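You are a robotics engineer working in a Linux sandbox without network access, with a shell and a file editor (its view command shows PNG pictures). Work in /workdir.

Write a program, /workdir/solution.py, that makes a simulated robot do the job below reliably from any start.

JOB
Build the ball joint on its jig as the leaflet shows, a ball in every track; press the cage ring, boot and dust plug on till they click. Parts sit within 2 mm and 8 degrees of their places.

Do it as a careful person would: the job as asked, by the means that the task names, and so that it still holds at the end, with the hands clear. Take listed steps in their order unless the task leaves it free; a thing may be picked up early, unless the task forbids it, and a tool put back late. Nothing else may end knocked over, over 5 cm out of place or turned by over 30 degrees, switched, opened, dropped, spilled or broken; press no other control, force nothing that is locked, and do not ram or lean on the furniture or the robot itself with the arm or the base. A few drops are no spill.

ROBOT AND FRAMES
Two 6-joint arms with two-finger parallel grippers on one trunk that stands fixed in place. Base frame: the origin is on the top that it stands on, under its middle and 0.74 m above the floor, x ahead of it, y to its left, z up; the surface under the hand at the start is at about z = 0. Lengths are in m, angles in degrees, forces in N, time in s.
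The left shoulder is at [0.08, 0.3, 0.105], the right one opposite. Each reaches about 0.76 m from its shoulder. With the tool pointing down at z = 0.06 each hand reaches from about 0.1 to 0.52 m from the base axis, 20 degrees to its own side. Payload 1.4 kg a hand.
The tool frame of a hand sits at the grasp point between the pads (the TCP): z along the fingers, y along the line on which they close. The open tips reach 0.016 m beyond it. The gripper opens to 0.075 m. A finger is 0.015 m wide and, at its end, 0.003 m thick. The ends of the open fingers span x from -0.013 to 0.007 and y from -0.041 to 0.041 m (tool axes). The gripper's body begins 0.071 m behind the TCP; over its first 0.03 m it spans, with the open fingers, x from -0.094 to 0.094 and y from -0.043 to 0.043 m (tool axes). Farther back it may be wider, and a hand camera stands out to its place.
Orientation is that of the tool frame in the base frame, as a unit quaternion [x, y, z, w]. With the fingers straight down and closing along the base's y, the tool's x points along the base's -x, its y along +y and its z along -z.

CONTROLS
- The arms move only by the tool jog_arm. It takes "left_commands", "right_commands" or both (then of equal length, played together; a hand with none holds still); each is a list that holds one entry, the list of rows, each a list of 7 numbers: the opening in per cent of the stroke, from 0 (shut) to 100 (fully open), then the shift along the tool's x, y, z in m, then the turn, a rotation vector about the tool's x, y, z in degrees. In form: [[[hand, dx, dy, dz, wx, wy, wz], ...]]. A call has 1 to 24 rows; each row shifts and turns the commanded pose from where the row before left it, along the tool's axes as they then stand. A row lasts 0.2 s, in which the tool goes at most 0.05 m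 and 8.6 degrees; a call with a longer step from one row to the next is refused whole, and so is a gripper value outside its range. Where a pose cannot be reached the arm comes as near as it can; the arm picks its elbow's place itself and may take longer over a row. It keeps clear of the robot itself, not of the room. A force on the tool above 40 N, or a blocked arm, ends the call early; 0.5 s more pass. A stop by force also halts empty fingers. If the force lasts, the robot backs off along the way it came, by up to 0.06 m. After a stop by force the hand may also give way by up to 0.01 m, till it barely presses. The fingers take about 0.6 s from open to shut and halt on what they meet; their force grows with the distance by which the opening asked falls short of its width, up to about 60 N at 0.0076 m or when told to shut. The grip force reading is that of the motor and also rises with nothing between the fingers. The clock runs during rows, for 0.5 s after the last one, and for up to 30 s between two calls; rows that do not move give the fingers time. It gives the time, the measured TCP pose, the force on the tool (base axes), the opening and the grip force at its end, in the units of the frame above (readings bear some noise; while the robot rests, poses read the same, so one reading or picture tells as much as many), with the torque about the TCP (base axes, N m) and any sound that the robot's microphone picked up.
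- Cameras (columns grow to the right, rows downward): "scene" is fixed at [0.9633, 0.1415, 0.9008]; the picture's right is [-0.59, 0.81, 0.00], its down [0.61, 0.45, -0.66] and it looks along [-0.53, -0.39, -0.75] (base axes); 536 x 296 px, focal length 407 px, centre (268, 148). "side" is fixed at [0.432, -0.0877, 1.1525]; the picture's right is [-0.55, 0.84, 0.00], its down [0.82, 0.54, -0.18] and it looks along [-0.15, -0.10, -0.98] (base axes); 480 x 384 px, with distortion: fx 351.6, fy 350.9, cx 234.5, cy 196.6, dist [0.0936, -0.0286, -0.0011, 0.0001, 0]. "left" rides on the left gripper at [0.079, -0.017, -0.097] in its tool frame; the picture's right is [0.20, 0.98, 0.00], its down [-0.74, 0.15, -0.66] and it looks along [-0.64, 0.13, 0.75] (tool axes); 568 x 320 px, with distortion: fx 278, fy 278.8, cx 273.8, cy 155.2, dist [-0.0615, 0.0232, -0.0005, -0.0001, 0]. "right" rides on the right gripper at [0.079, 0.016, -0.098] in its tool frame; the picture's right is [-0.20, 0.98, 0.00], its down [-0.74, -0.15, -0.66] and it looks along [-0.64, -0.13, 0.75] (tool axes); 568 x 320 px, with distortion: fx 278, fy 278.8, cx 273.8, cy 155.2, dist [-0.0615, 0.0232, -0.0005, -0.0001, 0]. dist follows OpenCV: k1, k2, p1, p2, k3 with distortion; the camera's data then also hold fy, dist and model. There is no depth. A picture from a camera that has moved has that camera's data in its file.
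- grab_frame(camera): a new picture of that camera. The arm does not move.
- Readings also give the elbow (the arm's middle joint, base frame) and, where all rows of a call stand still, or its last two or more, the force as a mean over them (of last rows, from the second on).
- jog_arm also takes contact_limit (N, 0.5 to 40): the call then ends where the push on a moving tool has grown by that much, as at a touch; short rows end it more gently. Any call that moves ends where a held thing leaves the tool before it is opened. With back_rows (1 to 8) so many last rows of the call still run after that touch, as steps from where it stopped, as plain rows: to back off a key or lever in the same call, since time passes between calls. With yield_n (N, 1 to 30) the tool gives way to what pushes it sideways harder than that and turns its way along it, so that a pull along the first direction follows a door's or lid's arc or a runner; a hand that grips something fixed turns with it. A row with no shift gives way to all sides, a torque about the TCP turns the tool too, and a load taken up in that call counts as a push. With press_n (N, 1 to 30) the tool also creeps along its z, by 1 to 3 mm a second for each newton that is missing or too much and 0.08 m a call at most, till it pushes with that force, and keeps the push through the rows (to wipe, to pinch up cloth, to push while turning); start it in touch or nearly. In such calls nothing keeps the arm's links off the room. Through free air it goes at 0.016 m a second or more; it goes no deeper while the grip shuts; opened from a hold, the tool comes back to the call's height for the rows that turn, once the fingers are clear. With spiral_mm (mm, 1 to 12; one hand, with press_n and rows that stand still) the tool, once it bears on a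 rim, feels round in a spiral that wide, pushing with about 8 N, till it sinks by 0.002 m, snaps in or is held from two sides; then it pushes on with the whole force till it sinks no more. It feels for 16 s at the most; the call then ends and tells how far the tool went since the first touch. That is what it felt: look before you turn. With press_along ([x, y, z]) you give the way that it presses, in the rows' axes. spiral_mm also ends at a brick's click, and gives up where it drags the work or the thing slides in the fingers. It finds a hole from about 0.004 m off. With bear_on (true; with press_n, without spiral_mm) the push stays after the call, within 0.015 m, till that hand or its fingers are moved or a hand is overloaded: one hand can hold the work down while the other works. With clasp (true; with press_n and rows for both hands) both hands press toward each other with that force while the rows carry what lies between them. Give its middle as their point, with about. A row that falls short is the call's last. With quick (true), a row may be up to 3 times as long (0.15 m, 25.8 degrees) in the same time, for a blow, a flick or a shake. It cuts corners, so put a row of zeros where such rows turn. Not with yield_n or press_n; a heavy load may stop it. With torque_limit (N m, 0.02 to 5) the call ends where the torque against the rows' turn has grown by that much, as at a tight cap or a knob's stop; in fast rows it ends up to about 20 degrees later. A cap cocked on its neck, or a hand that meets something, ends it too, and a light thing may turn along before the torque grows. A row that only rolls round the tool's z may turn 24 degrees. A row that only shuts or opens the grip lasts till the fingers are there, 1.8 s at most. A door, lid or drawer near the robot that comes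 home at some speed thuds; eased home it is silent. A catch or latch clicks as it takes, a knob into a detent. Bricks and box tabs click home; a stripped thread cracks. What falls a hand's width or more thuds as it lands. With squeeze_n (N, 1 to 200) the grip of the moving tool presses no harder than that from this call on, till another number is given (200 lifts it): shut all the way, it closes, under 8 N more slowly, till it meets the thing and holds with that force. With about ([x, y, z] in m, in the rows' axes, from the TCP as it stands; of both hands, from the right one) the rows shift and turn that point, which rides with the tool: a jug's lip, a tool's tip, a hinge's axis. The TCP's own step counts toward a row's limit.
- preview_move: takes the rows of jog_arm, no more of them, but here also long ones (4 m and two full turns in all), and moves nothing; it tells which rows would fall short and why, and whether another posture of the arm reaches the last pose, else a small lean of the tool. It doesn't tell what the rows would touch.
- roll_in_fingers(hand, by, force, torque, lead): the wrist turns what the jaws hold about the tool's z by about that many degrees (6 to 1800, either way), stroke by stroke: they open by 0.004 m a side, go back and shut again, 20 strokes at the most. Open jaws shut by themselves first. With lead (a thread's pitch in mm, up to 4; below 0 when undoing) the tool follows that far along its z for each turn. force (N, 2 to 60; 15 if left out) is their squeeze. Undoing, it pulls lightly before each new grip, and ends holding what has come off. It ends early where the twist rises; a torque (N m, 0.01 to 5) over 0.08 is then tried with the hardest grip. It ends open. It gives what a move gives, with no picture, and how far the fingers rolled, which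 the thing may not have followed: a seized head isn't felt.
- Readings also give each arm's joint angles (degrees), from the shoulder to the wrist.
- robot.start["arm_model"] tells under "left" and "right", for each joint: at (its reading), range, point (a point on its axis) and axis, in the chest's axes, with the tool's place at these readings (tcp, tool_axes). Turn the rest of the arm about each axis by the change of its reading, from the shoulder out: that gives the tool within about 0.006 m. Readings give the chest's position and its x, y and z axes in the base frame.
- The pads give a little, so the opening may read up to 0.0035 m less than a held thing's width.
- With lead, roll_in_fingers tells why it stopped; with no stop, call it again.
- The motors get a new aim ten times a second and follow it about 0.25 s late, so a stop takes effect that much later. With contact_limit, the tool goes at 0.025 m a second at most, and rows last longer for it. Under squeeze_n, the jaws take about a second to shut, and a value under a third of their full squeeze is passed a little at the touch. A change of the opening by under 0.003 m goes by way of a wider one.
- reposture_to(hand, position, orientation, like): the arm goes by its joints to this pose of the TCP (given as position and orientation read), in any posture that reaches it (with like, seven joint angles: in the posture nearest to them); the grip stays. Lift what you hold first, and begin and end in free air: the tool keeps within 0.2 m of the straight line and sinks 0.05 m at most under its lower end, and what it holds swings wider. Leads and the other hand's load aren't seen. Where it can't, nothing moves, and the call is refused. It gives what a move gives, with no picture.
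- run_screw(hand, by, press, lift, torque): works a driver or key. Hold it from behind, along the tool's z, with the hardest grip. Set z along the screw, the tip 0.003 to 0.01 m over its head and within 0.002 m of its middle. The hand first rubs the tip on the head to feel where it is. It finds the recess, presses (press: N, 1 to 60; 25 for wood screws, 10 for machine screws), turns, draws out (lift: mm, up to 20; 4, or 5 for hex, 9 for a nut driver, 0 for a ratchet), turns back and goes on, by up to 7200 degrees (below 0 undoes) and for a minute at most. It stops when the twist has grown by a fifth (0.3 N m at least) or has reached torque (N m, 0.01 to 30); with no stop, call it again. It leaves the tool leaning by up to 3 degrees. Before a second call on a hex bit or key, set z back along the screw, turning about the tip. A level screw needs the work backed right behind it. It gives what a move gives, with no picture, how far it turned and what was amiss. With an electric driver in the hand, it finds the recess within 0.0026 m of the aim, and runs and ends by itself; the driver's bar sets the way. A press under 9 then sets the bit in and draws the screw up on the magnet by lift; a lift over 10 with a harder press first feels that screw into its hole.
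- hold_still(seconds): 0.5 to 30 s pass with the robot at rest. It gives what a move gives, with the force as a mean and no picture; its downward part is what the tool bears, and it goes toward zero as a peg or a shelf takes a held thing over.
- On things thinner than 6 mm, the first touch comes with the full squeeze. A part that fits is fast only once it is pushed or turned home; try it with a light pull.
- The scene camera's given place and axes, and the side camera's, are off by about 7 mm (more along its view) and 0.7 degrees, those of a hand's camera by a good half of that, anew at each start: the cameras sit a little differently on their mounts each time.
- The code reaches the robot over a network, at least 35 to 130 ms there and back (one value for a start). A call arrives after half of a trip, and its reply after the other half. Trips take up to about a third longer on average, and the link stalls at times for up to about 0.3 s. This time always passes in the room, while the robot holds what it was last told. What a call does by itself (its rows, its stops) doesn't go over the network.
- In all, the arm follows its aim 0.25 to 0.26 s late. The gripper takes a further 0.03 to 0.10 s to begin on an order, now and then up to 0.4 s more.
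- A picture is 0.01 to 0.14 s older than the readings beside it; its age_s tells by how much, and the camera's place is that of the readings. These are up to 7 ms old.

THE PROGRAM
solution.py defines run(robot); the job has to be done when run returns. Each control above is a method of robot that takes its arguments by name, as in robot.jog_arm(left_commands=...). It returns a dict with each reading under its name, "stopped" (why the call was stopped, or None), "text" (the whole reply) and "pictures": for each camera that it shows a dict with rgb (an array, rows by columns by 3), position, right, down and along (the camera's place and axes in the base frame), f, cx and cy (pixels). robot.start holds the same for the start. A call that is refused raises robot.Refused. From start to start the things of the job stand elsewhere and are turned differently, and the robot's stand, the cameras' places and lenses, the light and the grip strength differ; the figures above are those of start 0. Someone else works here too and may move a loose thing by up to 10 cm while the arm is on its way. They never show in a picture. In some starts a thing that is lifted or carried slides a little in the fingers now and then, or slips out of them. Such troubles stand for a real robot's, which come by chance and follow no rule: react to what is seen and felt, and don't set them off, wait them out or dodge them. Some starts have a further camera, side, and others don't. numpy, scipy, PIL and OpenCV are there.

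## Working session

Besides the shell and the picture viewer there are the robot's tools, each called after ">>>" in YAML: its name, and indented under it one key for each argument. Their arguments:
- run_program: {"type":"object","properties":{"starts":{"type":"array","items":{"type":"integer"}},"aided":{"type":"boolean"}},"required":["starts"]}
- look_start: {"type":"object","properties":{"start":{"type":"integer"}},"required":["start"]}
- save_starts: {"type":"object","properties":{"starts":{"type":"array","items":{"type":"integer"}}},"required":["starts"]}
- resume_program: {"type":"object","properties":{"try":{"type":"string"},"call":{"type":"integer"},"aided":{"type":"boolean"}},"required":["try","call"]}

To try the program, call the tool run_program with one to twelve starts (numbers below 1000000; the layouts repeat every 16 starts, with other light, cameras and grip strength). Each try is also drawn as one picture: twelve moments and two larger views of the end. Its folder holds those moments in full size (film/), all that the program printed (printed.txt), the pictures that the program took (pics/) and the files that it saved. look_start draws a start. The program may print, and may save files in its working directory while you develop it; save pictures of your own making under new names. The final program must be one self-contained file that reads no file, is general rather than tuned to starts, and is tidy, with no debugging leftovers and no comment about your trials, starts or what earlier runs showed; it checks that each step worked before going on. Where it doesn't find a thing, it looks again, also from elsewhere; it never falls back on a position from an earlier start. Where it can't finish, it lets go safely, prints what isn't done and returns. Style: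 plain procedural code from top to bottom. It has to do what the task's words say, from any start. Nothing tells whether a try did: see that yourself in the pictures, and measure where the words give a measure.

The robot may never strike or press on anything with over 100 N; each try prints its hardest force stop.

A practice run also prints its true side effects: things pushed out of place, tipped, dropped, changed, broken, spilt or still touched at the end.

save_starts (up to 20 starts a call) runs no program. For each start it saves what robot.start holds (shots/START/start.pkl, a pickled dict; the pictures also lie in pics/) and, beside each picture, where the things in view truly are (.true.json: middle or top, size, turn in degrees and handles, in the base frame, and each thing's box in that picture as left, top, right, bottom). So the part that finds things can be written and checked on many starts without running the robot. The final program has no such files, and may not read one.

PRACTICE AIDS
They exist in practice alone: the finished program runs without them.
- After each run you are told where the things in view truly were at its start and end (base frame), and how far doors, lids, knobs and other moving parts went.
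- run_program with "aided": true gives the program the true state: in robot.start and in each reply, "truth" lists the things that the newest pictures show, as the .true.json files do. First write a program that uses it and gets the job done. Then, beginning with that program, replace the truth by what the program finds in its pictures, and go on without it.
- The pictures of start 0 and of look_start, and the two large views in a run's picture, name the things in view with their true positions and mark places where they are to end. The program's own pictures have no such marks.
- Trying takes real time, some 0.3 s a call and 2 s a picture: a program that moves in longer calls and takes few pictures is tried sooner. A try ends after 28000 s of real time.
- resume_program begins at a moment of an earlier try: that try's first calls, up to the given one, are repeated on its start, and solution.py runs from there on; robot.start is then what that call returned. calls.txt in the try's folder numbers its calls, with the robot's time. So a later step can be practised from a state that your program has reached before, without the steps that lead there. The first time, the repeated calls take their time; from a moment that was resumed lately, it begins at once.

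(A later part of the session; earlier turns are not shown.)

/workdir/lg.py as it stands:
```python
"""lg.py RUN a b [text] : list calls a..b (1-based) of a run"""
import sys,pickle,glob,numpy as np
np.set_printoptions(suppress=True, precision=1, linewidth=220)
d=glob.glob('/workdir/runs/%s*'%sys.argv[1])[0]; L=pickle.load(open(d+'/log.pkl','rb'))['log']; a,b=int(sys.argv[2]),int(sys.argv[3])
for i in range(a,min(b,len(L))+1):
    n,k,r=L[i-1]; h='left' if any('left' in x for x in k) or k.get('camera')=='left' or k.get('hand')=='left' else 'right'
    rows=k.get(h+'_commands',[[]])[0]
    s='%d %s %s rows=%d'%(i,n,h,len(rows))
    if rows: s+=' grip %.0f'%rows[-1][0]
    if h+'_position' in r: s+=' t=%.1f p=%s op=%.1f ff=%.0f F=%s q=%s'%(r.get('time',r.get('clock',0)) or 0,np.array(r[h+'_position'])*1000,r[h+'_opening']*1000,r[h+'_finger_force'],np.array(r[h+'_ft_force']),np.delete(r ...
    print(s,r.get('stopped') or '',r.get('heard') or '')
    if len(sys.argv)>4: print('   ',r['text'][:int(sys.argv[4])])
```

```bash
cd /workdir; cat src/p10*.py src/p11*.py; python3 lg.py 037_start180 484 512 0
```

```text
# ---------------------------------------------------------------- choosing how to hold a part
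#
# Per kind: height of the finger tips above the part's foot and width between the pads (mm),
# and the pitches of the tool that will do (degrees).

GRIPS = {"outer race": (10.0, 11.4, range(0, 41, 5)), "ball cage": (8.0, 55.7, range(-35, 46, 5)),
         "inner race": (22.5, 30.3, range(-45, 46, 5)), "ball": (1.2, 15.0, range(-35, 46, 5)),
         "cage ring": (4.5, 55.2, range(-35, 46, 5)), "boot": (52.0, 31.2, range(-45, 51, 5)),
         "dust plug": (15.5, 14.8, range(-45, 46, 5))}
SPARE = 7 * MM


def is_lying(thing):
    return thing["kind"] in LYING and tilt_of(thing["pose"]) > 55 * DEG


def grasps(kind, lying=False):
    """Tool poses in a part's frame: (families, headings, 4, 4). A family differs only by the part's symmetry."""
    height, _, pitches = GRIPS[kind]
    pitches = [-45, -40, *range(40, 90, 5)] if lying else pitches
    depth = 0.45 * (SHAPES[kind]["height"] / MM - height)
    around = turn("z", np.pi / 2 + np.arange(0, 360, 60 if kind in ("outer race", "ball cage") else 15) * DEG)
    families = []
    for aside in (-33.8, 33.8) if kind == "outer race" else (0.0,):
        for pitch in np.array(pitches) * DEG:
            back = max(depth * (np.tan(min(41 * DEG - pitch, 50 * DEG)) - np.tan(pitch)) / 2, -7.0)
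            if kind == "ball":  # pitched fingers reach well past it, for from their very tips it would shoot out of reach
                back -= np.interp(pitch, [10 * DEG, 30 * DEG], [0, 4.5])
            tip = np.array([-back, aside, height + 6.6 * abs(np.sin(pitch))]) * MM
            families.append(around @ shift(*tip) @ pointing(0, pitch) @ shift(0.7 * MM, 0, -TIP))
    return np.array(families)


def grasps_of(job, thing):
    """Tool poses in a thing's frame. A ball on the jig's plate is taken with the side of the pads, to keep off the jig."""
    poses = grasps(thing["kind"], is_lying(thing))
    if thing["kind"] == "ball" and over_plate(job, thing["pose"][:3, 3]):
        outward, across = unit((inverse(thing["pose"]) @ jig_pose(job))[:3, 3] * [-1, -1, 0]), poses[..., :3, 1]
        poses[..., :3, 3] += 3.5 * MM * (outward - across * (across @ outward)[..., None])
    return poses


def open_width(kind):
    return GRIPS[kind][1] * MM + 2 * SPARE


def pose_costs(job, hand, poses, rise, opening, skip=()):
    """How awkward it is to come down to each tool pose from that far above; infinite where it cannot be done."""
    flat = poses.reshape(-1, 4, 4)
    joints = joints_for(hand, np.array([shift(z=rise * part) @ flat for part in (0, 0.3, 1)]))
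    room, costs = joint_room(joints).min(0), np.full(len(flat), np.inf)
    fine = room > 3 * DEG
    if fine.any():
        apart = np.array([gaps(job, hand, level[fine], opening, skip=skip) for level in joints])
        clutter, solid = apart[..., 0].min(0), apart[..., 3:].min(0)
        reach = np.linalg.norm(flat[fine, :2, 3] - shoulder(hand)[:2], axis=1)
        costs[fine] = ((np.arccos(-flat[fine, 2, 2]) / (25 * DEG)) ** 2 + 6 * DEG / room[fine] + (reach / 0.45) ** 2
                       + np.clip((0.008 - clutter) / 0.01, 0, 3) + np.where(solid > -0.7 * MM, 4 * np.exp(-solid.clip(0) / (5 * MM)), np.inf).sum(1)
                       + 3 * (apart[..., LEAFLET_AND_WALL].min((0, 2)) < 0.02)
                       + np.clip((0.022 - apart[..., BODY].min((0, 2))) / 0.006, 0, 4) + 0.5 * (joints[0, fine, 5] / np.pi) ** 2)
    return costs.reshape(poses.shape[:-2])


def pick_rise(thing):
    """How far above its grasp the tool first stops to look."""
    foot, kind = thing["pose"][2, 3], thing["kind"]
    return max(SHAPES[kind]["height"] + 0.02, CLUTTER + 0.015 - foot) - GRIPS[kind][0] * MM


def pick_costs(job, hand, thing):
    return pose_costs(job, hand, thing["pose"] @ grasps_of(job, thing), pick_rise(thing), open_width(thing["kind"]), [thing])


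# ---------------------------------------------------------------- where parts go
#
# Per kind, heights of the part's foot on the jig (mm): where it sits, where it begins to meet
# the work, and where it passes over it.

HEIGHTS = {"outer race": (20.0, 25.0, 58.0), "ball cage": (25.0, 45.8, 58.0), "inner race": (25.0, 49.0, 58.0),
           "ball": (28.0, 45.8, 68.0), "cage ring": (44.0, 45.8, 68.0), "boot": (39.3, 49.5, 70.0),
           "dust plug": (98.5, 109.0, 120.0)}
TRACK_RADIUS, RACE_TOP = 27.5 * MM, 45.8 * MM


def mounted(job, kind=None):
    return [thing for thing in job["things"] if thing["place"] == "jig" and kind in (None, thing["kind"])]


def free_seats(job, kind):
    """Where such a part's foot belongs, relative to the jig, at the height 0."""
    base = upright(mounted(job, "outer race")[0]["from_jig"], 0.0) if mounted(job, "outer race") else np.eye(4)
    if kind == "ball":
        seats = base @ turn("z", (np.arange(6) + 0.5) * SIXTH) @ shift(TRACK_RADIUS)
        return [seat for seat in seats if all(np.linalg.norm((ball["from_jig"] - seat)[:2, 3]) > 0.01 for ball in mounted(job, "ball"))]
    if kind == "dust plug":
        return [upright(mounted(job, "boot")[0]["from_jig"], 0.0)]
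    return [np.eye(4) if kind == "inner race" else base]


def tip_height(kind, poses):
    """Height of the lowest corner of the finger tips round such a part, at these tool poses."""
    corners = np.array([(x, y * GRIPS[kind][1] / 2, TIP / MM, 1 / MM) for x in (-7.3, 6) for y in (-1, 1)]) * MM
    return (poses[..., 2, :] @ corners.T).min(-1)


def release_height(kind, holds):
    """How low the part's foot gets before the finger tips, at these tool poses in its frame, come near the outer race."""
    return np.maximum(HEIGHTS[kind][0] * MM, (RACE_TOP + 1.2 * MM - tip_height(kind, holds)) * (kind != "outer race"))


def seat_costs(job, hand, kind, seat, holds, skip=()):
    """Costs of letting a part go over a seat, for tool poses given in the part's frame."""
    poses, loose = jig_pose(job) @ seat @ holds, release_height(kind, holds)
    poses[..., 2, 3] += loose
    return pose_costs(job, hand, poses, HEIGHTS[kind][2] * MM - loose.min(), GRIPS[kind][1] * MM + 6 * MM, skip)


def family_costs(kind, costs):
    """The cost of each family of grasps at its best heading; a ball can be turned any way in the air."""
    return np.full(len(costs), costs.min()) if kind == "ball" else costs.min(1)


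def hand_costs(job, hand):
    """It takes time to bring the other arm into play."""
    return 2.0 if "calibrated" not in job[hand] else 0.7 if job[hand]["parked"] else 0.0


def to_jig_costs(job, hand, thing):
    kind = thing["kind"]
    return np.min([family_costs(kind, seat_costs(job, hand, kind, seat, grasps(kind), [thing])) for seat in free_seats(job, kind)], 0)


def free_spots(job, kind):
    """Poses on bare bench with room all round for such a part."""
    room = job["chart"]["distances"][..., 0][chart_cells(job, job["spots"])]
    for thing in standing(job):
        room = np.minimum(room, np.linalg.norm(job["spots"] - thing["pose"][:3, 3], axis=1) - SHAPES[thing["kind"]]["radius"])
    return [shift(*spot) for spot in job["spots"][room > SHAPES[kind]["radius"] + 0.03]]


def plan_move(job, thing, aside=False):
    """The hand and grasp with which to take a thing, and a spot on the bench if it must change hands or grasp there."""
    kind, plans = thing["kind"], []
    taking = {hand: pick_costs(job, hand, thing) + hand_costs(job, hand) for hand in SIDE}
    onward = {hand: to_jig_costs(job, hand, thing) for hand in SIDE}

    def consider(hand, costs, spot=None):
        best = np.unravel_index(costs.argmin(), costs.shape)
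        plans.append((costs[best], hand, grasps_of(job, thing)[best], spot))

    for hand in SIDE:
        later = (np.arccos(-grasps_of(job, thing)[..., 2, 2]) / (30 * DEG)) ** 2 if is_lying(thing) else onward[hand][:, None]
        consider(hand, taking[hand] + later + (np.inf if aside else 0))
    if not is_lying(thing) and min(plan[0] for plan in plans) > 13 + min(costs.min() for costs in onward.values()):
        for hand in [hand for hand in SIDE if np.isfinite(taking[hand]).any()]:
            for second in [second for second in SIDE if np.isfinite(onward[second]).any()]:
                def stretch(spot):
                    reaches = [np.linalg.norm(spot[:2, 3] - shoulder(side)[:2]) - 0.3 for side in (hand, second)]
                    return np.dot(reaches, reaches) + 0.1 * np.sum((spot - jig_pose(job))[:2, 3] ** 2)
                for spot in sorted(free_spots(job, kind), key=stretch)[:4]:
                    there = {side: pick_costs(job, side, dict(thing, pose=spot)) for side in (hand, second)}
                    later = (there[second] + onward[second][:, None]).min() + 3
                    consider(hand, taking[hand] + family_costs(kind, there[hand])[:, None] + later, spot)
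    best = min(plans, key=lambda plan: plan[0])
    return best[1:] if np.isfinite(best[0]) else None


# ---------------------------------------------------------------- taking a part

MOST_SEARCHES = 36  # looks over the bench for any one part
BALL_SQUEEZE = 7.0  # N; a ball that is caught askew would shoot away from a harder grip


def others_than(job, thing):
    return [other for other in job["things"] if other is not thing and other.get("merit", 1) > SURE * (other["kind"] == "ball")]


def place_ball(job, ball, foot, sureness):
    """Put a ball where it best suits its lines of sight, the later ones counting more, and a height for its foot."""
    eyes, ways = np.array(ball["sights"]).transpose(1, 0, 2)
    across = (np.eye(3) - ways[:, :, None] * ways[:, None]) * 0.7 ** np.arange(len(ways))[::-1, None, None]
    rows, targets = np.vstack([*across, [0, 0, sureness]]), np.r_[(across @ eyes[..., None]).ravel(), (foot + BALL) * sureness]
    set_pose(job, ball, shift(*np.linalg.lstsq(rows, targets, rcond=None)[0]) @ shift(z=-BALL))
    ball["foot"] = foot, sureness


def relocate_ball(job, view, ball, reach):
    """Find a ball near where it is thought to be."""
    around = spots_round(view, apply(ball["pose"], [0, 0, BALL]), reach)
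    odds, eye, close = ball_odds(view, around), view["camera"][:3, 3], reach < 0.01
    middle, likeness = centre_ball(job, view, around.reshape(-1, 3)[odds.argmax()])
    note(job, "ball %.1f" % odds.max(), view, {"pose": shift(*middle) @ shift(z=-BALL), "score": likeness, "points": 0})
    if ball["merit"] > 0.2 and (abs(ball["from_jig"][:2, 3] - [-0.05, 0]) < [0.018, 0.04]).all():
        likeness = max(likeness, 1.1)  # on the jig's label the letters round a ball are as busy as it is
    if likeness < 0.75 or odds.max() + 8 * likeness < (3 if close else 5):
        return False
    if not close:
        ball.update(sights=[], foot=(PLATE, 2.0) if over_plate(job, on_level(view, project(view, middle), BALL + PLATE)[0]) else (0.0, 0.2))
    ball["sights"].append((eye, unit(middle - eye)))
    place_ball(job, ball, *ball["foot"])
    note(job, "   ball at %s" % (ball["pose"][:3, 3] / MM), None, None)
    return True


def relocate(job, view, thing, reach):
    """Find a thing anew within that reach of its place, and correct the arm's height by it."""
    refresh(job)
    mark_bare(job, view)
    kind, others = thing["kind"], others_than(job, thing)
    perched = over_plate(job, thing["pose"][:3, 3]) or tilt_of(thing["pose"]) > 4 * DEG
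    if perched:
        check_jig(job, view["hand"], view)
    if kind == "ball":
        return relocate_ball(job, view, thing, reach)
    variants, doubt = headings(kind, 7.5 * DEG) if reach > 8 * MM else None, reach / MM / 2.5
    fit = locate(view, thing, spread(doubt, 3) if perched else spread((doubt, doubt, 3), (0.7, 0.7, 4)), others, variants=variants)
    note(job, kind, view, fit)
    if part_merit(view, kind, fit) <= 0:
        return False
    if perched:
        set_pose(job, thing, fit["pose"])
        return True
    in_camera, level = inverse(view["camera"]) @ fit["pose"], upright(fit["pose"], 0.0)
    learn(job, view, fit, seen_by(job, view["hand"], lambda state: level), spread((40, 40, 0.6), (0.5, 0.5, 30)))
    refresh(job)
    fit = locate(view, dict(thing, pose=upright(view["camera"] @ in_camera, 0.0)), spread((1.5, 1.5, 0.3), (0.15, 0.15, 2)), others)
    if fit is None:
        return False
    set_pose(job, thing, upright(fit["pose"], 0.0) if SHAPES[kind]["period"] else shift(*fit["pose"][:2, 3]) @ turn("z", yaw_of(thing["pose"])))
    return True


def go_straight(job, hand, pose, pace, push=None):
    path = straight_path(hand, true_tool(job, hand), pose)
    if joint_room(path).min() < 0:
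        raise Mishap("a pose is out of the %s arm's reach" % hand)
    follow(job, hand, path, pace, push)
    refresh(job)


def lift(job, hand, rise):
    """Lift the tool straight up by that much; from where the arm's reach ends it also draws inward."""
    start = true_tool(job, hand)
    path = straight_path(hand, start, shift(z=rise) @ start)
    within = np.cumprod(joint_room(path) > 0.5 * DEG) > 0
    path = np.vstack([true_joints(job, hand), path[within]])
    if not within.all():
        path = filled([*path, raised(hand, path[-1], start[2, 3] + rise)])
    if rise > 0:
        with suppress(OutOfReach):
            follow(job, hand, path[1:], SLOW)
    refresh(job)


def lift_clear(job, hand):
    """Lift the fingers, or what they hold, above whatever may stand round them."""
    refresh(job)
    thing, tool = job[hand]["held"], true_tool(job, hand)
    lowest = tool[2, 3] - TIP if thing is None else edge_points(thing["kind"], thing["pose"])[:, 2].min(initial=thing["pose"][2, 3])
    work = max(part["pose"][2, 3] + SHAPES[part["kind"]]["height"] for part in mounted(job))
    lift(job, hand, (work if over_plate(job, tool[:3, 3]) else CLUTTER) + MARGIN - lowest)


def holds(job, hand, kind, give=4.0):
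    """Whether the fingers stand as far apart as that part is wide, less what the pads give (mm)."""
    return -give < job[hand]["opening"] / MM - GRIPS[kind][1] < 2.5


def check_held(job, hand, view):
    """Find how a held part sits in the fingers. A ball's outline is too faint for that; its width must do."""
    thing = job[hand]["held"]
    refresh(job)
    if not holds(job, hand, thing["kind"]):
        raise Mishap("the %s is not between the fingers" % thing["kind"])
    if thing["kind"] == "ball":
        note(job, "held ball", view, {"pose": thing["pose"], "edges": seen_edges(view, thing), "score": 0, "points": 0})
        return
    to_thing = adjoint(inverse(thing["in_tool"]) @ shift(z=TIP / 2))
    for size in (1, 3):
        doubt = to_thing @ spread((1.5 * size, 0.3, 1.5 * size), (0.4 * size, 1.5 * size, 1.5 * size)) @ to_thing.T
        fit = locate(view, thing, doubt)
        note(job, "held " + thing["kind"], view, fit)
        if fit is not None and fit["score"] > LEAST_SCORE[thing["kind"]] - 0.05:
            thing["in_tool"] = inverse(view["tool"]) @ fit["pose"]
            refresh(job)
            return
    raise Mishap("the %s cannot be made out in the fingers" % thing["kind"])


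def find_anew(job, hand, thing, reach):
    """Look at a thing once more. If it is gone from its place, the bench round there has to be searched."""
    view = look(job, hand)
    if not relocate(job, view, thing, reach):
        job["decoys"].append(thing["from_jig"])
        forget(job, thing)
        observe(job, view)
        lose(job, thing, 0.1)
        raise Mishap("the %s is not where it was seen" % thing["kind"])
    chart_view(job, view)
    chart_obstacles(job)


def on_plate(job):
    return [ball for ball in on_bench(job, "ball") if ball["merit"] > SURE and over_plate(job, ball["pose"][:3, 3])]


def choose_thing(job, kind, aside):
    """The surest thing of a kind that can be taken, and the plan for it; the bench is searched till there is one."""
    for searches in range(MOST_SEARCHES + 1):
        least = (0.2 if kind == "ball" else 0.06) / (1 + searches // 4)
        sure = on_plate(job) if aside else [thing for thing in on_bench(job, kind) if thing["merit"] > least]
        for thing in sorted(sure, key=lambda thing: np.linalg.norm(thing["from_jig"][:2, 3]) * (kind == "ball") - 3 * min(thing["merit"], 0.3)):
            plan = plan_move(job, thing, aside)
            if plan is not None:
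                return thing, plan
            suspect(job, thing["pose"][:3, 3], 0.08 / (1 + searches))
            thing["merit"] -= 0.04
            if thing["merit"] <= 0:
                forget(job, thing)
        if aside and (searches > 2 or not sure) or job["searches"] > MOST_SEARCHES:
            break
        search_once(job, SIDE if searches > 2 else [hand for hand in SIDE if "calibrated" in job[hand]])
    raise Trouble("no %s was found within reach" % kind)


def approach(job, kind, aside):
    """Bring an open hand above a part and see it there. Gives the part and the plan for it."""
    for _ in range(12):
        thing, (hand, grasp, spot) = choose_thing(job, kind, aside)
        planned = thing["from_jig"]
        if "calibrated" not in job[hand]:
            take_turn(job, hand, joints_for(hand, thing["pose"] @ grasp)[None])
            continue
        pose = thing["pose"] @ grasp
        above, down = joints_for(hand, np.array([shift(*(np.r_[-pose[:2, 2], 1] * pick_rise(thing))) @ pose, pose]))
        take_turn(job, hand, np.array([above, down]))
        set_grip(job, hand, open_width(kind))
        if joint_room(above) < 0 or not travel(job, hand, above, onward=[down]):
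            bar(job, hand, joints_for(hand, shift(z=pick_rise(thing)) @ pose))
            continue
        find_anew(job, hand, thing, 0.022)
        moved = inverse(planned) @ thing["from_jig"]
        if np.linalg.norm(moved[:3, 3]) < 0.014 and abs(yaw_of(moved)) < 12 * DEG:
            return thing, hand, grasp, spot
    raise Mishap("the hand cannot get to the %s" % kind)


def dead_band(job, hand):
    """How far above or below its aim the joints' friction may leave the tool."""
    return np.linalg.norm((true_tool(job, hand)[:3, 3] - shoulder(hand))[:2]) * 0.8 * DEG


def feel_for_foot(job, hand, ball):
    """Lower the fingers round a ball till they touch what it lies on, for a picture does not tell how far down that is."""
    start, step = true_tool(job, hand), max(4 * MM, dead_band(job, hand))
    path = joints_for(hand, np.array([shift(z=-drop) @ start for drop in np.arange(1, 12) * step]))
    heights = [start[2, 3]]
    follow(job, hand, path[:1], SLOW, push=0)
    for onward in np.diff(path[joint_room(path) > 0], axis=0):
        heights.append(true_tool(job, hand)[2, 3])
        note(job, "   touch step %.1f of %.1f tips %.1f" % ((heights[-2] - heights[-1]) / MM, step / MM, tip_height("ball", true_tool(job, hand)) / MM), None, None)
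        if len(heights) > 2 and heights[-2] - heights[-1] < 0.35 * step and heights[-3] - heights[-1] < step:
            break
        send_commands(job, hand, [[job[hand]["command"] + onward]], SLOW)
    place_ball(job, ball, tip_height("ball", true_tool(job, hand)), 1.0)
    lift(job, hand, step)


def pad_margin(job, hand, ball):
    """How far a ball's middle lies inside the tips and the back edges of the pads."""
    x, _, z = apply(inverse(true_tool(job, hand)) @ ball["pose"], [0, 0, BALL])
    return min(6 * MM - x, TIP - z)


def straddle(job, hand, thing, grasp):
    """Lower the open fingers round a part, looking on the way."""
    kind, hover = thing["kind"], 2.5 * MM * (thing["kind"] == "ball")

    def over(height):
        return shift(z=height) @ thing["pose"] @ grasp
    go_straight(job, hand, over(max(SHAPES[kind]["height"] + 5 * MM - GRIPS[kind][0] * MM, 0.015)), GENTLE)
    find_anew(job, hand, thing, 7 * MM)
    if kind == "ball" and over_plate(job, thing["pose"][:3, 3]):
        settle(job, hand, over(0.015), 1.2 * MM)
    elif kind == "ball":
        settle(job, hand, over(0.015), 3 * MM, 2)
        feel_for_foot(job, hand, thing)
    go_straight(job, hand, over(hover), SLOW, push=0)
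    short = (true_tool(job, hand) - over(hover))[2, 3]
    find_anew(job, hand, thing, 4 * MM)
    if min(short, (true_tool(job, hand) - over(hover))[2, 3]) > max(6 * MM, dead_band(job, hand) + MM):
        raise Mishap("the fingers did not get down round the %s" % kind)
    settle(job, hand, over(hover), 1.3 * MM, 3)
    for attempt in range(3 if kind == "ball" else 0):
        if attempt:
            lift(job, hand, 2 * hover)
            settle(job, hand, over(hover), 1.3 * MM, 3)
        go_straight(job, hand, over(0.0), SLOW, push=1.5)
        note(job, "   pad margin %.1f" % (pad_margin(job, hand, thing) / MM), None, None)
        if pad_margin(job, hand, thing) > 2.5 * MM:
            return


def take(job, kind, aside=False):
    """Take a part up. Gives the hand, and a spot on the bench if the part must be passed on there."""
    thing, hand, grasp, spot = approach(job, kind, aside)
    first_seen = thing["pose"]
    straddle(job, hand, thing, grasp)
    if has_gone_home(job, thing):
        raise Mishap("the %s has slipped into its place" % kind)
    set_grip(job, hand, 0.0, BALL_SQUEEZE if kind == "ball" else 200.0)
    note(job, "   shut on %s %.1f tips %.1f" % (kind, job[hand]["opening"] / MM, (tip_height(kind, true_tool(job, hand)) - thing["pose"][2, 3]) / MM), None, None)
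    if not holds(job, hand, kind, 2.7 if kind == "ball" else 4.0):
        set_grip(job, hand, open_width(kind))
        set_pose(job, thing, first_seen)["merit"] /= 2
        raise Mishap("the fingers missed the %s" % kind)
    in_tool, measured = inverse(grasp), inverse(true_tool(job, hand)) @ thing["pose"]
    in_tool[[0, 2], 3] = measured[[0, 2], 3]
    for double in near(job, thing["pose"], 0.03 if kind == "ball" else np.inf):
        if double is not thing and double["kind"] == kind:
            forget(job, double)
    thing.pop("lost at", None)
    thing.update(place="hand", hand=hand, in_tool=in_tool, borne=True)
    job[hand]["held"] = thing
    lift(job, hand, 0.015)
    check_held(job, hand, look(job, hand))
    lift_clear(job, hand)
    return hand, spot


484 jog_arm right rows=2 grip 38 t=533.1 p=[-22.3 102.9  37.5] op=29.2 ff=0 F=[-0.7  4.3 -1.3] q=[98.3 33.  81.  62.8 96.3 69.8]  
    
485 jog_arm right rows=1 grip 0 t=534.3 p=[-21.6 102.8  37.5] op=14.3 ff=60 F=[-0.2  2.9  0.4] q=[98.2 33.  81.  62.8 96.2 69.8]  
    
486 jog_arm right rows=3 grip 0 t=535.5 p=[-21.2 102.5  50.3] op=14.3 ff=60 F=[-0.1 -1.3 -2.9] q=[98.1 32.5 78.8 65.6 96.1 69.7]  
    
487 grab_frame right rows=0  
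    
488 jog_arm right rows=6 grip 0 t=537.4 p=[-20.2  99.8  88.7] op=14.3 ff=60 F=[ 0.1 -2.1 -5. ] q=[98.  31.2 72.1 73.6 96.1 69.6]  
    
489 jog_arm right rows=3 grip 0 t=540.1 p=[-20.1 100.3  88.9] op=14.3 ff=60 F=[-0.2 -1.1 -2.1] q=[98.  31.2 72.1 73.5 96.  69.6]  
    
490 jog_arm right rows=3 grip 0 t=542.7 p=[-19.9 100.7  89.4] op=14.3 ff=60 F=[-0.3  0.3 -2.4] q=[98.  31.2 72.  73.5 96.  69.6]  
    
491 jog_arm right rows=3 grip 0 t=545.5 p=[-20.  100.8  89.7] op=14.3 ff=60 F=[ 0.  -0.5 -3.2] q=[98.  31.1 72.  73.5 96.  69.6]  
    
492 preview_move left rows=24 grip 4  
    
493 jog_arm left rows=1 grip 4 t=546.4 p=[201.5 408.8 155.4] op=4.1 ff=0 F=[ 2.4 -0.3 -0.3] q=[-37.2 -22.7 114.8  75.3  84.5 -22.9]  
    
494 jog_arm right rows=3 grip 0 t=549.0 p=[-20.  100.8  89.9] op=14.3 ff=60 F=[-0.2  0.7 -1.4] q=[98.  31.1 71.9 73.5 96.  69.6]  
    
495 jog_arm right rows=3 grip 0 t=551.2 p=[-20.  100.9  90.1] op=14.3 ff=60 F=[-0.1  0.2 -2.4] q=[98.  31.1 71.9 73.5 96.  69.6]  
    
496 jog_arm right rows=3 grip 0 t=554.0 p=[-20.  101.   90.3] op=14.3 ff=60 F=[-0.6  0.1 -0.7] q=[98.  31.1 71.9 73.5 96.  69.6]  
    
497 preview_move left rows=24 grip 4  
    
498 jog_arm left rows=1 grip 4 t=555.0 p=[201.7 411.4 152.5] op=4.1 ff=0 F=[ 1.6 -0.7  3.3] q=[-37.3 -22.1 115.1  74.8  85.  -22.9]  
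    
499 preview_move right rows=24 grip 0  
    
500 jog_arm right rows=3 grip 0 t=556.2 p=[  9.6 116.9  89.5] op=14.3 ff=60 F=[-0.4 -7.1 -3.6] q=[93.6 34.1 67.5 74.3 95.5 65.5]  
    
501 jog_arm right rows=8 grip 0 t=558.4 p=[  9.7 120.3  41.2] op=14.3 ff=60 F=[-0.5 -1.2  1.9] q=[93.6 35.6 76.  64.3 95.5 65.4]  
    
502 jog_arm right rows=2 grip 0 t=559.4 p=[  9.4 119.3  36.5] op=14.3 ff=60 F=[-1.   3.3  4.9] q=[93.6 35.6 77.1 63.3 95.5 65.5]  
    
503 jog_arm right rows=1 grip 0 t=560.2 p=[  9.9 119.2  36.6] op=14.3 ff=60 F=[-0.2 -2.8  1.7] q=[93.5 35.6 77.1 63.4 95.4 65.4]  
    
504 jog_arm right rows=1 grip 28 t=561.2 p=[  9.8 119.7  36. ] op=20.4 ff=0 F=[-0.6  0.6  1.1] q=[93.5 35.6 77.3 63.  95.2 65.4]  
    
505 jog_arm right rows=8 grip 28 t=563.3 p=[  9.9 118.7  72.9] op=20.4 ff=0 F=[-0.1 -1.3 -2.9] q=[93.3 35.  69.8 71.5 94.9 65.3]  
    
506 preview_move left rows=24 grip 4  
    
507 jog_arm left rows=10 grip 4 t=568.1 p=[249.  343.6 173. ] op=4.1 ff=0 F=[-5.   2.8 -5.9] q=[-12.1 -19.1 108.4  79.5 101.5  44.3]  
    
508 jog_arm right rows=1 grip 38 t=569.1 p=[  9.5 119.3  74.7] op=28.6 ff=0 F=[ 0.   1.3 -0.7] q=[93.4 34.8 69.7 71.5 94.9 65.4]  
    
509 preview_move right rows=24 grip 38  
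    
510 jog_arm right rows=2 grip 38 t=570.2 p=[ -1.3 114.9  76.7] op=28.6 ff=0 F=[-0.4  9.9  1. ] q=[ 97.   31.6  74.   68.6 100.5  68.3]  
    
511 grab_frame right rows=0  
    
512 jog_arm right rows=3 grip 38 t=571.6 p=[ 12.7 120.9  61.5] op=28.6 ff=0 F=[-0.5 -0.6  2.5] q=[ 95.2  31.7  77.2  63.9 100.7  66.6]  
    
```

```bash
cd /workdir; cat src/p06*.py; cat dev.py | head -120; ls runs/037_start180
```

```text
# ---------------------------------------------------------------- moving an arm
#
# A joint follows its command like a spring with friction. So each command leads the wanted angle by
# the friction in the direction of travel, by what the wanted push bends the joint, and by a bias that
# is learnt from where the joint came to rest.

FRICTION = np.array([0.3, 0.62, 0.47, 0.6, 0.52, 0.42]) * DEG
STIFFNESS = np.array([80.0, 80.0, 80.0, 10.0, 10.0, 10.0])
WEIGHTS = {"outer race": 4.2, "inner race": 2.0, "boot": 0.8}
FAST, GENTLE, SLOW = 0.04, 0.02, 0.008


def read_joints(hand, reply):
    pose = tool_pose(hand, np.delete(reply[hand + "_joint angles"], 2) * DEG)
    pose[:3, 3] = reply[hand + "_position"]
    return joints_for(hand, pose)


def start_arms(job):
    for hand in SIDE:
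        joints = read_joints(hand, job["robot"].start)
        job[hand] = {"joints": joints, "command": joints, "bias": np.zeros(6), "slack": np.zeros(6), "lead": np.zeros(6),
                     "grip": 100.0, "held": None, "parked": False, "blocks": 0, "barred": np.full((1, 6), 9.0), "trail": []}
    take_readings(job, job["robot"].start)


def take_readings(job, reply):
    job["heard"] += str(reply.get("heard") or "")
    for hand in SIDE:
        arm, joints = job[hand], read_joints(hand, reply)
        travel = joints - arm["joints"]
        let_drift(job, hand, abs(travel))
        arm.update(joints=joints, slack=np.clip(arm["slack"] + travel / (0.15 * DEG), -1, 1), opening=reply[hand + "_opening"])


def jacobian(hand, joints):
    """Motion of the tool (shift and turn in base axes) with each joint."""
    poses = tool_pose(hand, joints + np.vstack([np.zeros(6), np.eye(6) * 1e-6]))
    turns = Rotation.from_matrix(poses[1:, :3, :3] @ poses[0, :3, :3].T).as_rotvec()
    return np.c_[poses[1:, :3, 3] - poses[0, :3, 3], turns].T * 1e6


def weight(hand, joints, thing):
    """The wrench with which the tool holds a thing up."""
    if thing is None or not thing["borne"]:
        return np.zeros(6)
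    force = np.array([0, 0, WEIGHTS.get(thing["kind"], 0.0)])
    return np.r_[force, np.cross(tool_pose(hand, joints)[:3, :3] @ thing["in_tool"][:3, 3], force)]


def filled(corners, step=3 * DEG):
    """Postures at short steps along joint angles from corner to corner."""
    return np.vstack([np.linspace(a, b, int(abs(b - a).max() / step) + 2)[:-1] for a, b in zip(corners, corners[1:])] + [corners[-1]])


def rows_through(job, hand, stops):
    """The robot's rows that lead from the first of these commanded postures through the others."""
    poses = tool_pose(hand, np.array(stops))
    steps = [pose_to_step(inverse(a) @ b) for a, b in zip(poses, poses[1:])]
    return [[float(v) for v in np.r_[job[hand]["grip"], step[:3], step[3:] / DEG]] for step in steps]


def bar(job, hand, joints):
    """Remember a posture that the robot will not take."""
    job[hand]["barred"] = np.vstack([job[hand]["barred"], joints])


def robot_allows(job, hand, corners):
    """Ask the robot whether it would go this way, for it keeps clear of itself by rules of its own."""
    arm, path = job[hand], filled(corners, DEG)
    stops = path[np.linspace(0, len(path) - 1, 25).astype(int)[1:]]
    rows = rows_through(job, hand, np.vstack([arm["command"], stops - joint_errors(job, hand) + arm["bias"]]))
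    try:
        text = job["robot"].preview_move(**{hand + "_commands": [rows]})["text"]
    except job["robot"].Refused:
        return False
    short = re.search(r"fall short: row (\d+)", text)
    if short:
        bar(job, hand, stops[[int(short.group(1)) - 1] + [-1] * ("no clear posture" in text)])
    return not short


def send_commands(job, hand, stretches, pace, rest=0, **options):
    """Lead the arm's command through stretches of joint angles."""
    arm, stops = job[hand], [job[hand]["command"]]
    for stretch in stretches:
        dense = filled(np.vstack([stops[-1], stretch]), 1.5 * DEG)
        poses = tool_pose(hand, dense)
        turned = Rotation.from_matrix(poses[1:, :3, :3] @ poses[:-1, :3, :3].transpose(0, 2, 1)).magnitude()
        turned = np.maximum(turned, abs(np.diff(dense, axis=0)).max(1)) / min(8 * DEG, 5 * pace)
        effort = np.r_[0, np.cumsum(np.maximum(np.linalg.norm(np.diff(poses[:, :3, 3], axis=0), axis=1) / pace, turned))]
        marks = np.linspace(0, effort[-1], int(effort[-1]) + 2)[1:]
        stops += list(np.array([np.interp(marks, effort, angles) for angles in dense.T]).T)
    stops += [stops[-1]] * rest
    rows = rows_through(job, hand, stops)
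    for first in range(0, len(rows), 24):
        reply = job["robot"].jog_arm(**{hand + "_commands": [rows[first:first + 24]]}, **options)
        take_readings(job, reply)
        arm["command"] = stops[min(first + 24, len(rows))]
        if reply["stopped"] or "out of reach" in reply["text"]:
            aim = arm["command"] + joint_errors(job, hand)
            arm.update(command=arm["joints"] + arm["bias"], lead=np.zeros(6))
            if "out of reach" in reply["text"]:
                bar(job, hand, aim)
                raise OutOfReach("the %s arm fell short" % hand)
            if "blocked" in reply["stopped"]:
                bar(job, hand, aim)
                arm["blocks"] += 1
                if arm["blocks"] == 4:
                    raise Trouble("the %s arm keeps running into something" % hand)
            raise Mishap("the %s arm was stopped (%s)" % (hand, reply["stopped"]))


def follow(job, hand, path, pace, push=None):
    """Go along a path of true joint angles; in touch with something, push is the force with which to bear down on it."""
    arm = job[hand]
    lead, furthest, commands = arm["lead"].copy(), true_joints(job, hand), []
    for joints in path:
        moves = abs(joints - furthest) > 0.06 * DEG
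        lead, furthest = np.where(moves, np.sign(joints - furthest), lead), np.where(moves, joints, furthest)
        errors = joint_errors(job, hand, slack=np.where(abs(lead) == 1, lead, arm["slack"]))
        wrench = weight(hand, joints, arm["held"]) - [0, 0, push or 0, 0, 0, 0]
        commands.append(joints - errors + arm["bias"] + FRICTION * lead + jacobian(hand, joints).T @ wrench / STIFFNESS)
        if len(commands) == 1:
            take_up = arm["command"] + 0.8 * FRICTION * (lead - arm["lead"])
    before = arm["joints"]
    send_commands(job, hand, [take_up, commands] if len(path) > 1 else [commands], pace)
    moved = abs(arm["joints"] - before) > 0.08 * DEG
    arm["lead"], arm["slack"] = lead, np.where(moved & (len(path) > 1) & (abs(lead) == 1), lead, arm["slack"])
    if push is None:
        miss = path[-1] - true_joints(job, hand)
        arm["bias"] = arm["bias"] + np.where(moved, 0.35, np.where(miss * lead > 0, 0.7, 0)) * miss


def straight_path(hand, start, end):
    """Joint angles along the straight way between two tool poses."""
    step = pose_to_step(inverse(start) @ end)
    count = int(max(np.linalg.norm(step[:3]) / (6 * MM), np.linalg.norm(step[3:]) / (4 * DEG))) + 1
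    return joints_for(hand, np.array([start @ step_to_pose(step * k / count) for k in range(1, count + 1)]))


def set_grip(job, hand, opening, squeeze=200.0):
    job[hand]["grip"] = float(np.clip(opening / STROKE * 100, 0, 100))
    send_commands(job, hand, [], SLOW, rest=1, squeeze_n=squeeze)


def settle(job, hand, pose, tolerance=0.6 * MM, tries=5):
    """Correct what is left between the tool and a pose near by, in free air."""
    bias, too_high = job[hand]["bias"], []
    for _ in range(tries):
        joints, tool = true_joints(job, hand), true_tool(job, hand)
        miss = pose[:3, 3] - tool[:3, 3]
        too_high.append(-miss[2])
        if len(too_high) > 2 and too_high[-1] > max(4 * MM, 0.75 * too_high[-3]):
            job[hand]["bias"] = bias
            raise Mishap("the %s hand has come down on something" % hand)
        turned = np.linalg.norm(pose_to_step(inverse(tool) @ pose)[3:]) > 0.6 * DEG
        if not turned and np.linalg.norm(miss * [1, 1, 0.5]) < tolerance:
            return
        if turned:
            joints = joints_for(hand, pose)
        else:
            joints[:3] += np.linalg.solve(jacobian(hand, joints)[:3, :3], miss)
        if joint_room(joints) < 0:
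            raise Mishap("a pose is out of the %s arm's reach" % hand)
        follow(job, hand, [joints], SLOW)


"""Development helpers: logging proxy and truth access."""
import pickle, time, sys, zlib, numpy as np
np.set_printoptions(suppress=True, precision=2, linewidth=220)
class Proxy:
    def __init__(s, robot):
        s.robot, s.start, s.Refused, s.log, s.truth = robot, robot.start, robot.Refused, [], robot.start.get('truth')
    def __getattr__(s, name):
        f = getattr(s.robot, name)
        def call(**kw):
            r = f(**kw)
            s.log.append((name, kw, {k: v for k, v in r.items() if k not in ('arm_model', 'pictures')}))
            if r.get('truth') is not None: s.truth = r['truth']
            return r
        return call
    def save(s, name='log.pkl', extra=None):
        pickle.dump(dict(start=s.start, log=s.log, extra=extra), open(name, 'wb'))
def notes(d):
    import glob
    if not d.startswith('/') and not d.startswith('runs'): d = glob.glob('/workdir/runs/%s' % d)[0]
    f = open(d + '/notes.pkl', 'rb'); out = []
    try:
        while True:
            x = pickle.load(f)
            if isinstance(x, list): return x
            out.append(x)
    except Exception: return out
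def snap(run, n):
    return pickle.loads(zlib.decompress(open('/workdir/runs/%s/snap%d.pkl' % (run, n), 'rb').read()))
def overlay(view, what, fit, M):
    import cv2
    im = view['rgb'].copy(); k = 2
    im = cv2.resize((255 * (im / 255.) ** .8).astype('uint8'), None, fx=k, fy=k, interpolation=cv2.INTER_CUBIC)
    if fit is not None and 'edges' in fit:
        for q in (M.project(view, M.apply(fit['pose'], fit['edges'][:, :3])) + .5) * k - .5:
            cv2.circle(im, (int(q[0] * 8), int(q[1] * 8)), 6, (255, 0, 0), -1, cv2.LINE_AA, 3)
    return im[::-1, ::-1].copy()
def slim(view):
    return {k: v for k, v in view.items() if k not in ('tones', 'energy', 'grain')}
def fat(v, M):
    w = M.make_view(dict(rgb=v['rgb'], f=v['lens'][0, 0], fy=v['lens'][1, 1], cx=v['lens'][0, 2], cy=v['lens'][1, 2], dist=v['distortion']), v['camera'])
    w.update(v); return w
calls.txt
film
film.png
log.pkl
notes.pkl
out.txt
pics
printed.txt
snap135.pkl
snap161.pkl
snap196.pkl
snap233.pkl
snap270.pkl
snap304.pkl
snap335.pkl
snap371.pkl
snap398.pkl
snap431.pkl
snap540.pkl
snap72.pkl
snap98.pkl
solution.py
```

```bash
cd /workdir; cat src/p08*.py; cat dev2.py
```

```text
# ---------------------------------------------------------------- finding the jig

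NEARLY_SHUT = 0.003
JIG_FLOOR = spread(0.15, 0.12)


def bird_view(view, image, corner, size, z, cell):
    """An image of the view as seen from above at the height z; rows run along x, columns along y."""
    x, y = np.meshgrid(corner[0] + np.arange(size[0]) * cell, corner[1] + np.arange(size[1]) * cell, indexing="ij")
    return sample(image, project(view, np.dstack([x, y, np.full(x.shape, z)])))


def peaks(scores, count, apart):
    """Cells of the highest local maxima."""
    cells = np.argwhere((scores == ndimage.maximum_filter(scores, apart)) & (scores > 0))
    return cells[np.argsort(-scores[tuple(cells.T)])[:count]]


def blue_plates(views):
    """Poses, up to a quarter turn, at which the views show something like the jig's blue plate; best first."""
    corner, cell, seen = np.array([-0.3, -0.7]), 0.004, 0
    for view in views:
        red, green, blue = cv2.split(view["rgb"].astype(np.float32))
        seen = seen + bird_view(view, np.float32((blue > 1.35 * red) & (blue > 1.1 * green) & (blue > 45)), corner, (300, 350), 0.01, cell)
    x, y = np.meshgrid(*[np.arange(-28, 29) * cell] * 2, indexing="ij")
    angles, scores = np.arange(0, 90, 5) * DEG, []
    for a in angles:
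        edge = np.maximum(abs(x * np.cos(a) + y * np.sin(a)), abs(y * np.cos(a) - x * np.sin(a)))
        plate, middle, round_it = (edge < 0.059) & (np.hypot(x, y) > 0.043), np.hypot(x, y) < 0.03, (edge > 0.064) & (edge < 0.085)
        scores.append(cv2.filter2D(seen, -1, np.float32(plate / plate.sum() - 0.7 * middle / middle.sum() - round_it / round_it.sum())))
    best, which = np.max(scores, 0), np.argmax(scores, 0)
    poses = [shift(*(corner + found * cell)) @ turn("z", angles[which[tuple(found)]])
             for found in peaks(best, 4, 61) if best[tuple(found)] > 0.12]
    return [pose for pose in poses if min(np.linalg.norm(pose[:3, 3] - shoulder(hand)) for hand in SIDE) < 0.6]


def label_contrast(view, pose):
    """How much less blue the plate is where its label belongs than on the opposite side."""
    strip = np.array([(x, y, 10) for x in (-52, -50, -48) for y in range(-26, 27, 4)]) * MM
    shares = []
    for points in (apply(pose, strip), apply(pose, strip * [-1, 1, 1])):
        points = points[in_sight(view, points, [{"kind": "jig", "pose": pose}])]
        red, _, blue = sample(view["rgb"], project(view, points)).astype(float).T
        shares.append(np.mean(blue > 1.35 * red + 8) if len(points) > 8 else 0.5)
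    return shares[1] - shares[0]


def refresh(job):
    """Bring the things' poses up to date; they are kept relative to the jig, or to the tool that holds them."""
    for thing in job["things"]:
        thing["pose"] = true_tool(job, thing["hand"]) @ thing["in_tool"] if thing["place"] == "hand" else jig_pose(job) @ thing["from_jig"]


def set_pose(job, thing, pose):
    thing.update(pose=pose, from_jig=inverse(jig_pose(job)) @ pose)
    return thing


def sightings(job, hand, postures, points):
    """Which points each posture's camera has in its picture beside the shut fingers, their distances and steepness."""
    cameras = tool_pose(hand, postures) @ mount(job, hand)
    offsets = points - cameras[:, None, :3, 3]
    lens = job[hand]["lens"]
    pixels = project(lens, offsets @ cameras[:, :3, :3])
    distances = np.linalg.norm(offsets, axis=2)
    seen = in_picture(lens, pixels, 16) & (sample(lens["blind"], pixels, cv2.INTER_NEAREST) == 0)
    return seen, distances, -offsets[..., 2] / distances


def go_to_best(job, hand, postures, merits, tries=25):
    """Move to the best of the postures that is free, is not behind the trunk and can be reached."""
    merits = merits * (postures[:, 0] < 100 * DEG)
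    ranked = postures[np.argsort(-merits)[:np.sum(merits > 0)]]
    batches = (ranked[first:first + 60] for first in range(0, len(ranked), 60))
    free = (goal for batch in batches for goal in batch[gaps(job, hand, batch, job[hand]["opening"], job[hand]["held"]).min(1) > MARGIN])
    return any(travel(job, hand, goal, effort=20) for goal in islice(free, tries))


def jig_merits(job, hand, postures, pose):
    """How well each posture shows a jig at this pose."""
    marks = np.array([(x, y, 10) for x in (-62, 0, 62) for y in (-62, 0, 62)] + [(0, 0, 50)]) * MM
    seen, distances, steepness = sightings(job, hand, postures, apply(pose, marks))
    return seen.mean(1) ** 4 * np.minimum(steepness[:, 4], 0.8) / np.maximum(distances[:, 4], 0.2)


def check_jig(job, hand, view=None, variants=None):
    """Correct the readings by the jig, with what is mounted on it, in a picture."""
    view = look(job, hand) if view is None else view
    refresh(job)
    jig, relative = job["things"][0], seen_by(job, hand, lambda state: jig_pose(job, state))
    mounted = [thing for thing in job["things"][1:] if thing["place"] == "jig"]
    others = [thing for thing in job["things"] if thing["place"] != "jig"]
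    fit = locate(view, jig, uncertainty(job, relative) + JIG_FLOOR, others, mounted, variants)
    note(job, "jig", view, fit)
    if fit is None or fit["points"] < 25 or fit["score"] < (0.5 if fit["points"] >= 60 else 0.6):
        return False
    learn(job, view, fit, relative, JIG_FLOOR)
    refresh(job)
    return True


def recognise_jig(job, hand):
    """Look for the jig in a new picture of this hand and take its place into the filter."""
    view, best = look(job, hand), (0.0, None)
    for rough in blue_plates([view]):
        for quarter in turn("z", np.arange(2) * np.pi / 2):
            fit = locate(view, {"kind": "jig", "pose": rough @ quarter}, spread((5, 5, 10), (3, 3, 4)), variants=list(turn("z", np.arange(-6, 7, 3) * DEG)))
            if fit is not None and fit["score"] > 0.58 and fit["points"] > 200:
                contrast = label_contrast(view, fit["pose"])
                note(job, "recognise %.2f" % contrast, view, fit)
                if abs(contrast) > 0.3 and fit["score"] + abs(contrast) > best[0]:
                    best = fit["score"] + abs(contrast), fit["pose"] @ turn("z", np.pi * (contrast < 0))
    if best[1] is None:
        return False
    job["state"][JIG_PLACE] = best[1][0, 3], best[1][1, 3], yaw_of(best[1])
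    job["things"] = [{"kind": "jig", "place": "jig", "from_jig": np.eye(4)}]
    return check_jig(job, hand, view, list(turn("z", np.arange(-4, 5, 2) * DEG)))


def wake(job, hand):
    """Get an arm ready for use: find its camera's mount and shut the fingers, so that they hide little."""
    arm = job[hand]
    if "bank" in arm:
        return
    set_grip(job, hand, STROKE)
    if not any(learn_mount(job, hand) for _ in range(2)):
        print("the %s camera did not find its fingers; going on with its nominal place" % hand)
    set_grip(job, hand, NEARLY_SHUT)
    view = look(job, hand)
    arm["lens"] = dict(view, camera=np.eye(4), blind=cv2.dilate(np.uint8(view["fingers"]), np.ones((15, 15))))
    arm["bank"] = posture_bank(job, hand)
    arm["novelty"] = np.ones(len(arm["bank"]))


def tucked_postures(job, hand):
    """Postures drawn in toward the shoulder along the arm's present bearing, which are safe before anything is known."""
    now = true_tool(job, hand)[:3, 3]
    bearing, poses = np.arctan2(*(now - shoulder(hand))[1::-1]), []
    for radius in (0.14, 0.17, 0.2, 0.24):
        for heading in np.arange(-110, 111, 10) * DEG:
            for pitch in np.arange(-30, 21, 10) * DEG:
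                place = shoulder(hand)[:2] + radius * np.array([np.cos(bearing), np.sin(bearing)])
                poses.append(shift(*place, 0.16) @ pointing(bearing + heading, pitch))
    postures = joints_for(hand, np.array(poses))
    return postures[(joint_room(postures) > 5 * DEG) & (postures[:, 1] > -35 * DEG)]


def find_jig(job):
    """Find the jig roughly with the fixed cameras, then closely with a hand; else look all round with both."""
    robot = job["robot"]
    fixed = [name for name in robot.start["pictures"] if name not in SIDE]
    pictures = [robot.start["pictures"][name] for name in fixed]
    for attempt in range(3):
        places = blue_plates([make_view(picture) for picture in pictures])
        if attempt:
            places += [shift(x, y) for x, y in ((0.3, 0.0), (0.28, 0.25), (0.28, -0.25), (0.45, 0.12), (0.45, -0.12))]
        for place in places:
            hands = sorted(SIDE, key=lambda hand: np.linalg.norm(place[:3, 3] - shoulder(hand)))
            for hand in hands[:1 + min(attempt, 1)]:
                wake(job, hand)
                postures = tucked_postures(job, hand)
                merits = jig_merits(job, hand, postures, place) * job["dice"].uniform(1, 1 + attempt, len(postures))
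                if go_to_best(job, hand, postures, merits + 1e-6) and recognise_jig(job, hand):
                    return hand
        pictures = [robot.grab_frame(camera=name)["pictures"][name] for name in fixed]
    raise Trouble("the jig was not found")


def posture_distances(postures, joints):
    return np.linalg.norm((postures - joints) * [1, 1, 1, 1, 1, 0.6], axis=1)


def calibrate(job, hand, count=5):
    """Look at the jig from postures that differ much, till the arm's errors are known; gives the views."""
    wake(job, hand)
    arm, views, looked_from = job[hand], [], []
    for _ in range(2 * count):
        novelty = np.ones(len(arm["bank"]))
        for earlier in looked_from:
            novelty = np.minimum(novelty, posture_distances(arm["bank"], earlier) / 1.5)
        if not go_to_best(job, hand, arm["bank"], novelty * np.sqrt(jig_merits(job, hand, arm["bank"], jig_pose(job)))):
            break
        looked_from.append(true_joints(job, hand))
        view = look(job, hand)
        if check_jig(job, hand, view, list(turn("z", np.arange(-6, 7, 3) * DEG)) if len(views) < 2 else None):
            views.append((view, inverse(jig_pose(job))))
        if len(views) == count:
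            break
    if len(views) < 2:
        raise Trouble("the %s camera could not make out the jig" % hand)
    arm["calibrated"] = True
    return [dict(view, camera=jig_pose(job) @ to_jig @ view["camera"], tool=jig_pose(job) @ to_jig @ view["tool"]) for view, to_jig in views]


def jig_views(job, hand):
    """Views of the jig, each corrected by it: first from where the hand is, then from other places."""
    bank, novelty = job[hand]["bank"], 1.0
    steep = sightings(job, hand, bank, apply(jig_pose(job), [[0, 0, RACE_TOP]]))[2][:, 0] ** 6
    for moves in range(4):
        if moves and not go_to_best(job, hand, bank, novelty * steep * jig_merits(job, hand, bank, jig_pose(job))):
            return
        novelty = np.minimum(novelty, posture_distances(bank, true_joints(job, hand)))
        view = look(job, hand)
        check_jig(job, hand, view)
        yield view


def note(job, what, view, fit):
    if "note" in job:
        job["note"](what, view, fit)


"""dev run wrapper: logging, notes, pickled job for resuming"""
import zlib,resource,sys,pickle,traceback,time,numpy as np,main as M,dev
from main import *
NAME={'steel ball':'ball','rubber boot':'boot'}
def wrap_run(robot,body,resume=None):
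    R=dev.Proxy(robot); notes=[]; nf=open('notes.pkl','wb'); sys.stdout=open('out.txt','w',buffering=1); snaps={}
    if resume:
        src,n=resume; job=dev.snap(src,n); base=n
    else: job={'heard':'','released':None,'things':[],'dice':np.random.default_rng(1)}; base=0
    def truth(kind,pose):
        T=[t for t in (R.truth or []) if NAME.get(t['name'],t['name'])==kind]
        if not T: return ''
        c=apply(pose,[0,0,SHAPES[kind]['height']/2]); t=min(T,key=lambda t:np.linalg.norm(t['centre']-c))
        return 'TRUE c %s d %s yaw %.1f tilt %s'%(np.array(t['centre'])/MM,(c-t['centre'])/MM,wrap(t['yaw']+30,60),t['tilt'])
    def note(what,view=None,fit=None):
        if what=='observe': what+=' '+' '.join('%s%d,%d:%.2f'%(t['kind'][:1] if t['kind']=='ball' else t['kind'][-4:],*(t['pose'][:2,3]/MM),t['merit']) for t in on_bench(job))
        k=what.replace('fallen ','').replace('held ','').replace('mounted ','').replace('perched ','').split(' ')[0:2]; kind=next((x for x in (' '.join(k),k[0]) if x in SHAPES),None)
        print(base+len(R.log),'#%d'%len(notes) if view else '',what,'' if fit is None else '%.2f %d %s y%.1f t%.1f %s'%(fit['score'],fit['points'],fit['pose'][:3,3]/MM,wrap(yaw_of(fit['pose'])/DEG,60),tilt_of(fit['pose'])/DEG,truth(kind,fit['pose']) if kind else ''))
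        if view:
            v=dev.slim(view); v.pop('hues',0); v.pop('bare',0); v.update(truth=R.truth,jig=jig_pose(job),things=[dict(t) for t in job['things']],call=base+len(R.log),bench=np.median(job[view['hand']].get('bench samples',[[0,0,0]])[-1500:],0))
            notes.append(0); pickle.dump((what,v,fit),nf); nf.flush()
    def snap(label):
        n=base+len(R.log); open('snap%d.pkl'%n,'wb').write(zlib.compress(pickle.dumps({k:v for k,v in job.items() if k not in('robot','note','snap')}),1)); print('SNAP',n,label,'clock',resource.getrusage(0).ru_maxrss//1024)
    job.update(robot=R,note=note,snap=snap)
    try: body(job)
    except Exception: snap('fail'); traceback.print_exc(file=sys.stdout); print(traceback.format_exc()[-300:],file=sys.__stdout__)
    finally:
        R.log=[(n,k,{a:b for a,b in r.items() if a!='pictures'}) for n,k,r in R.log]; R.save()
```

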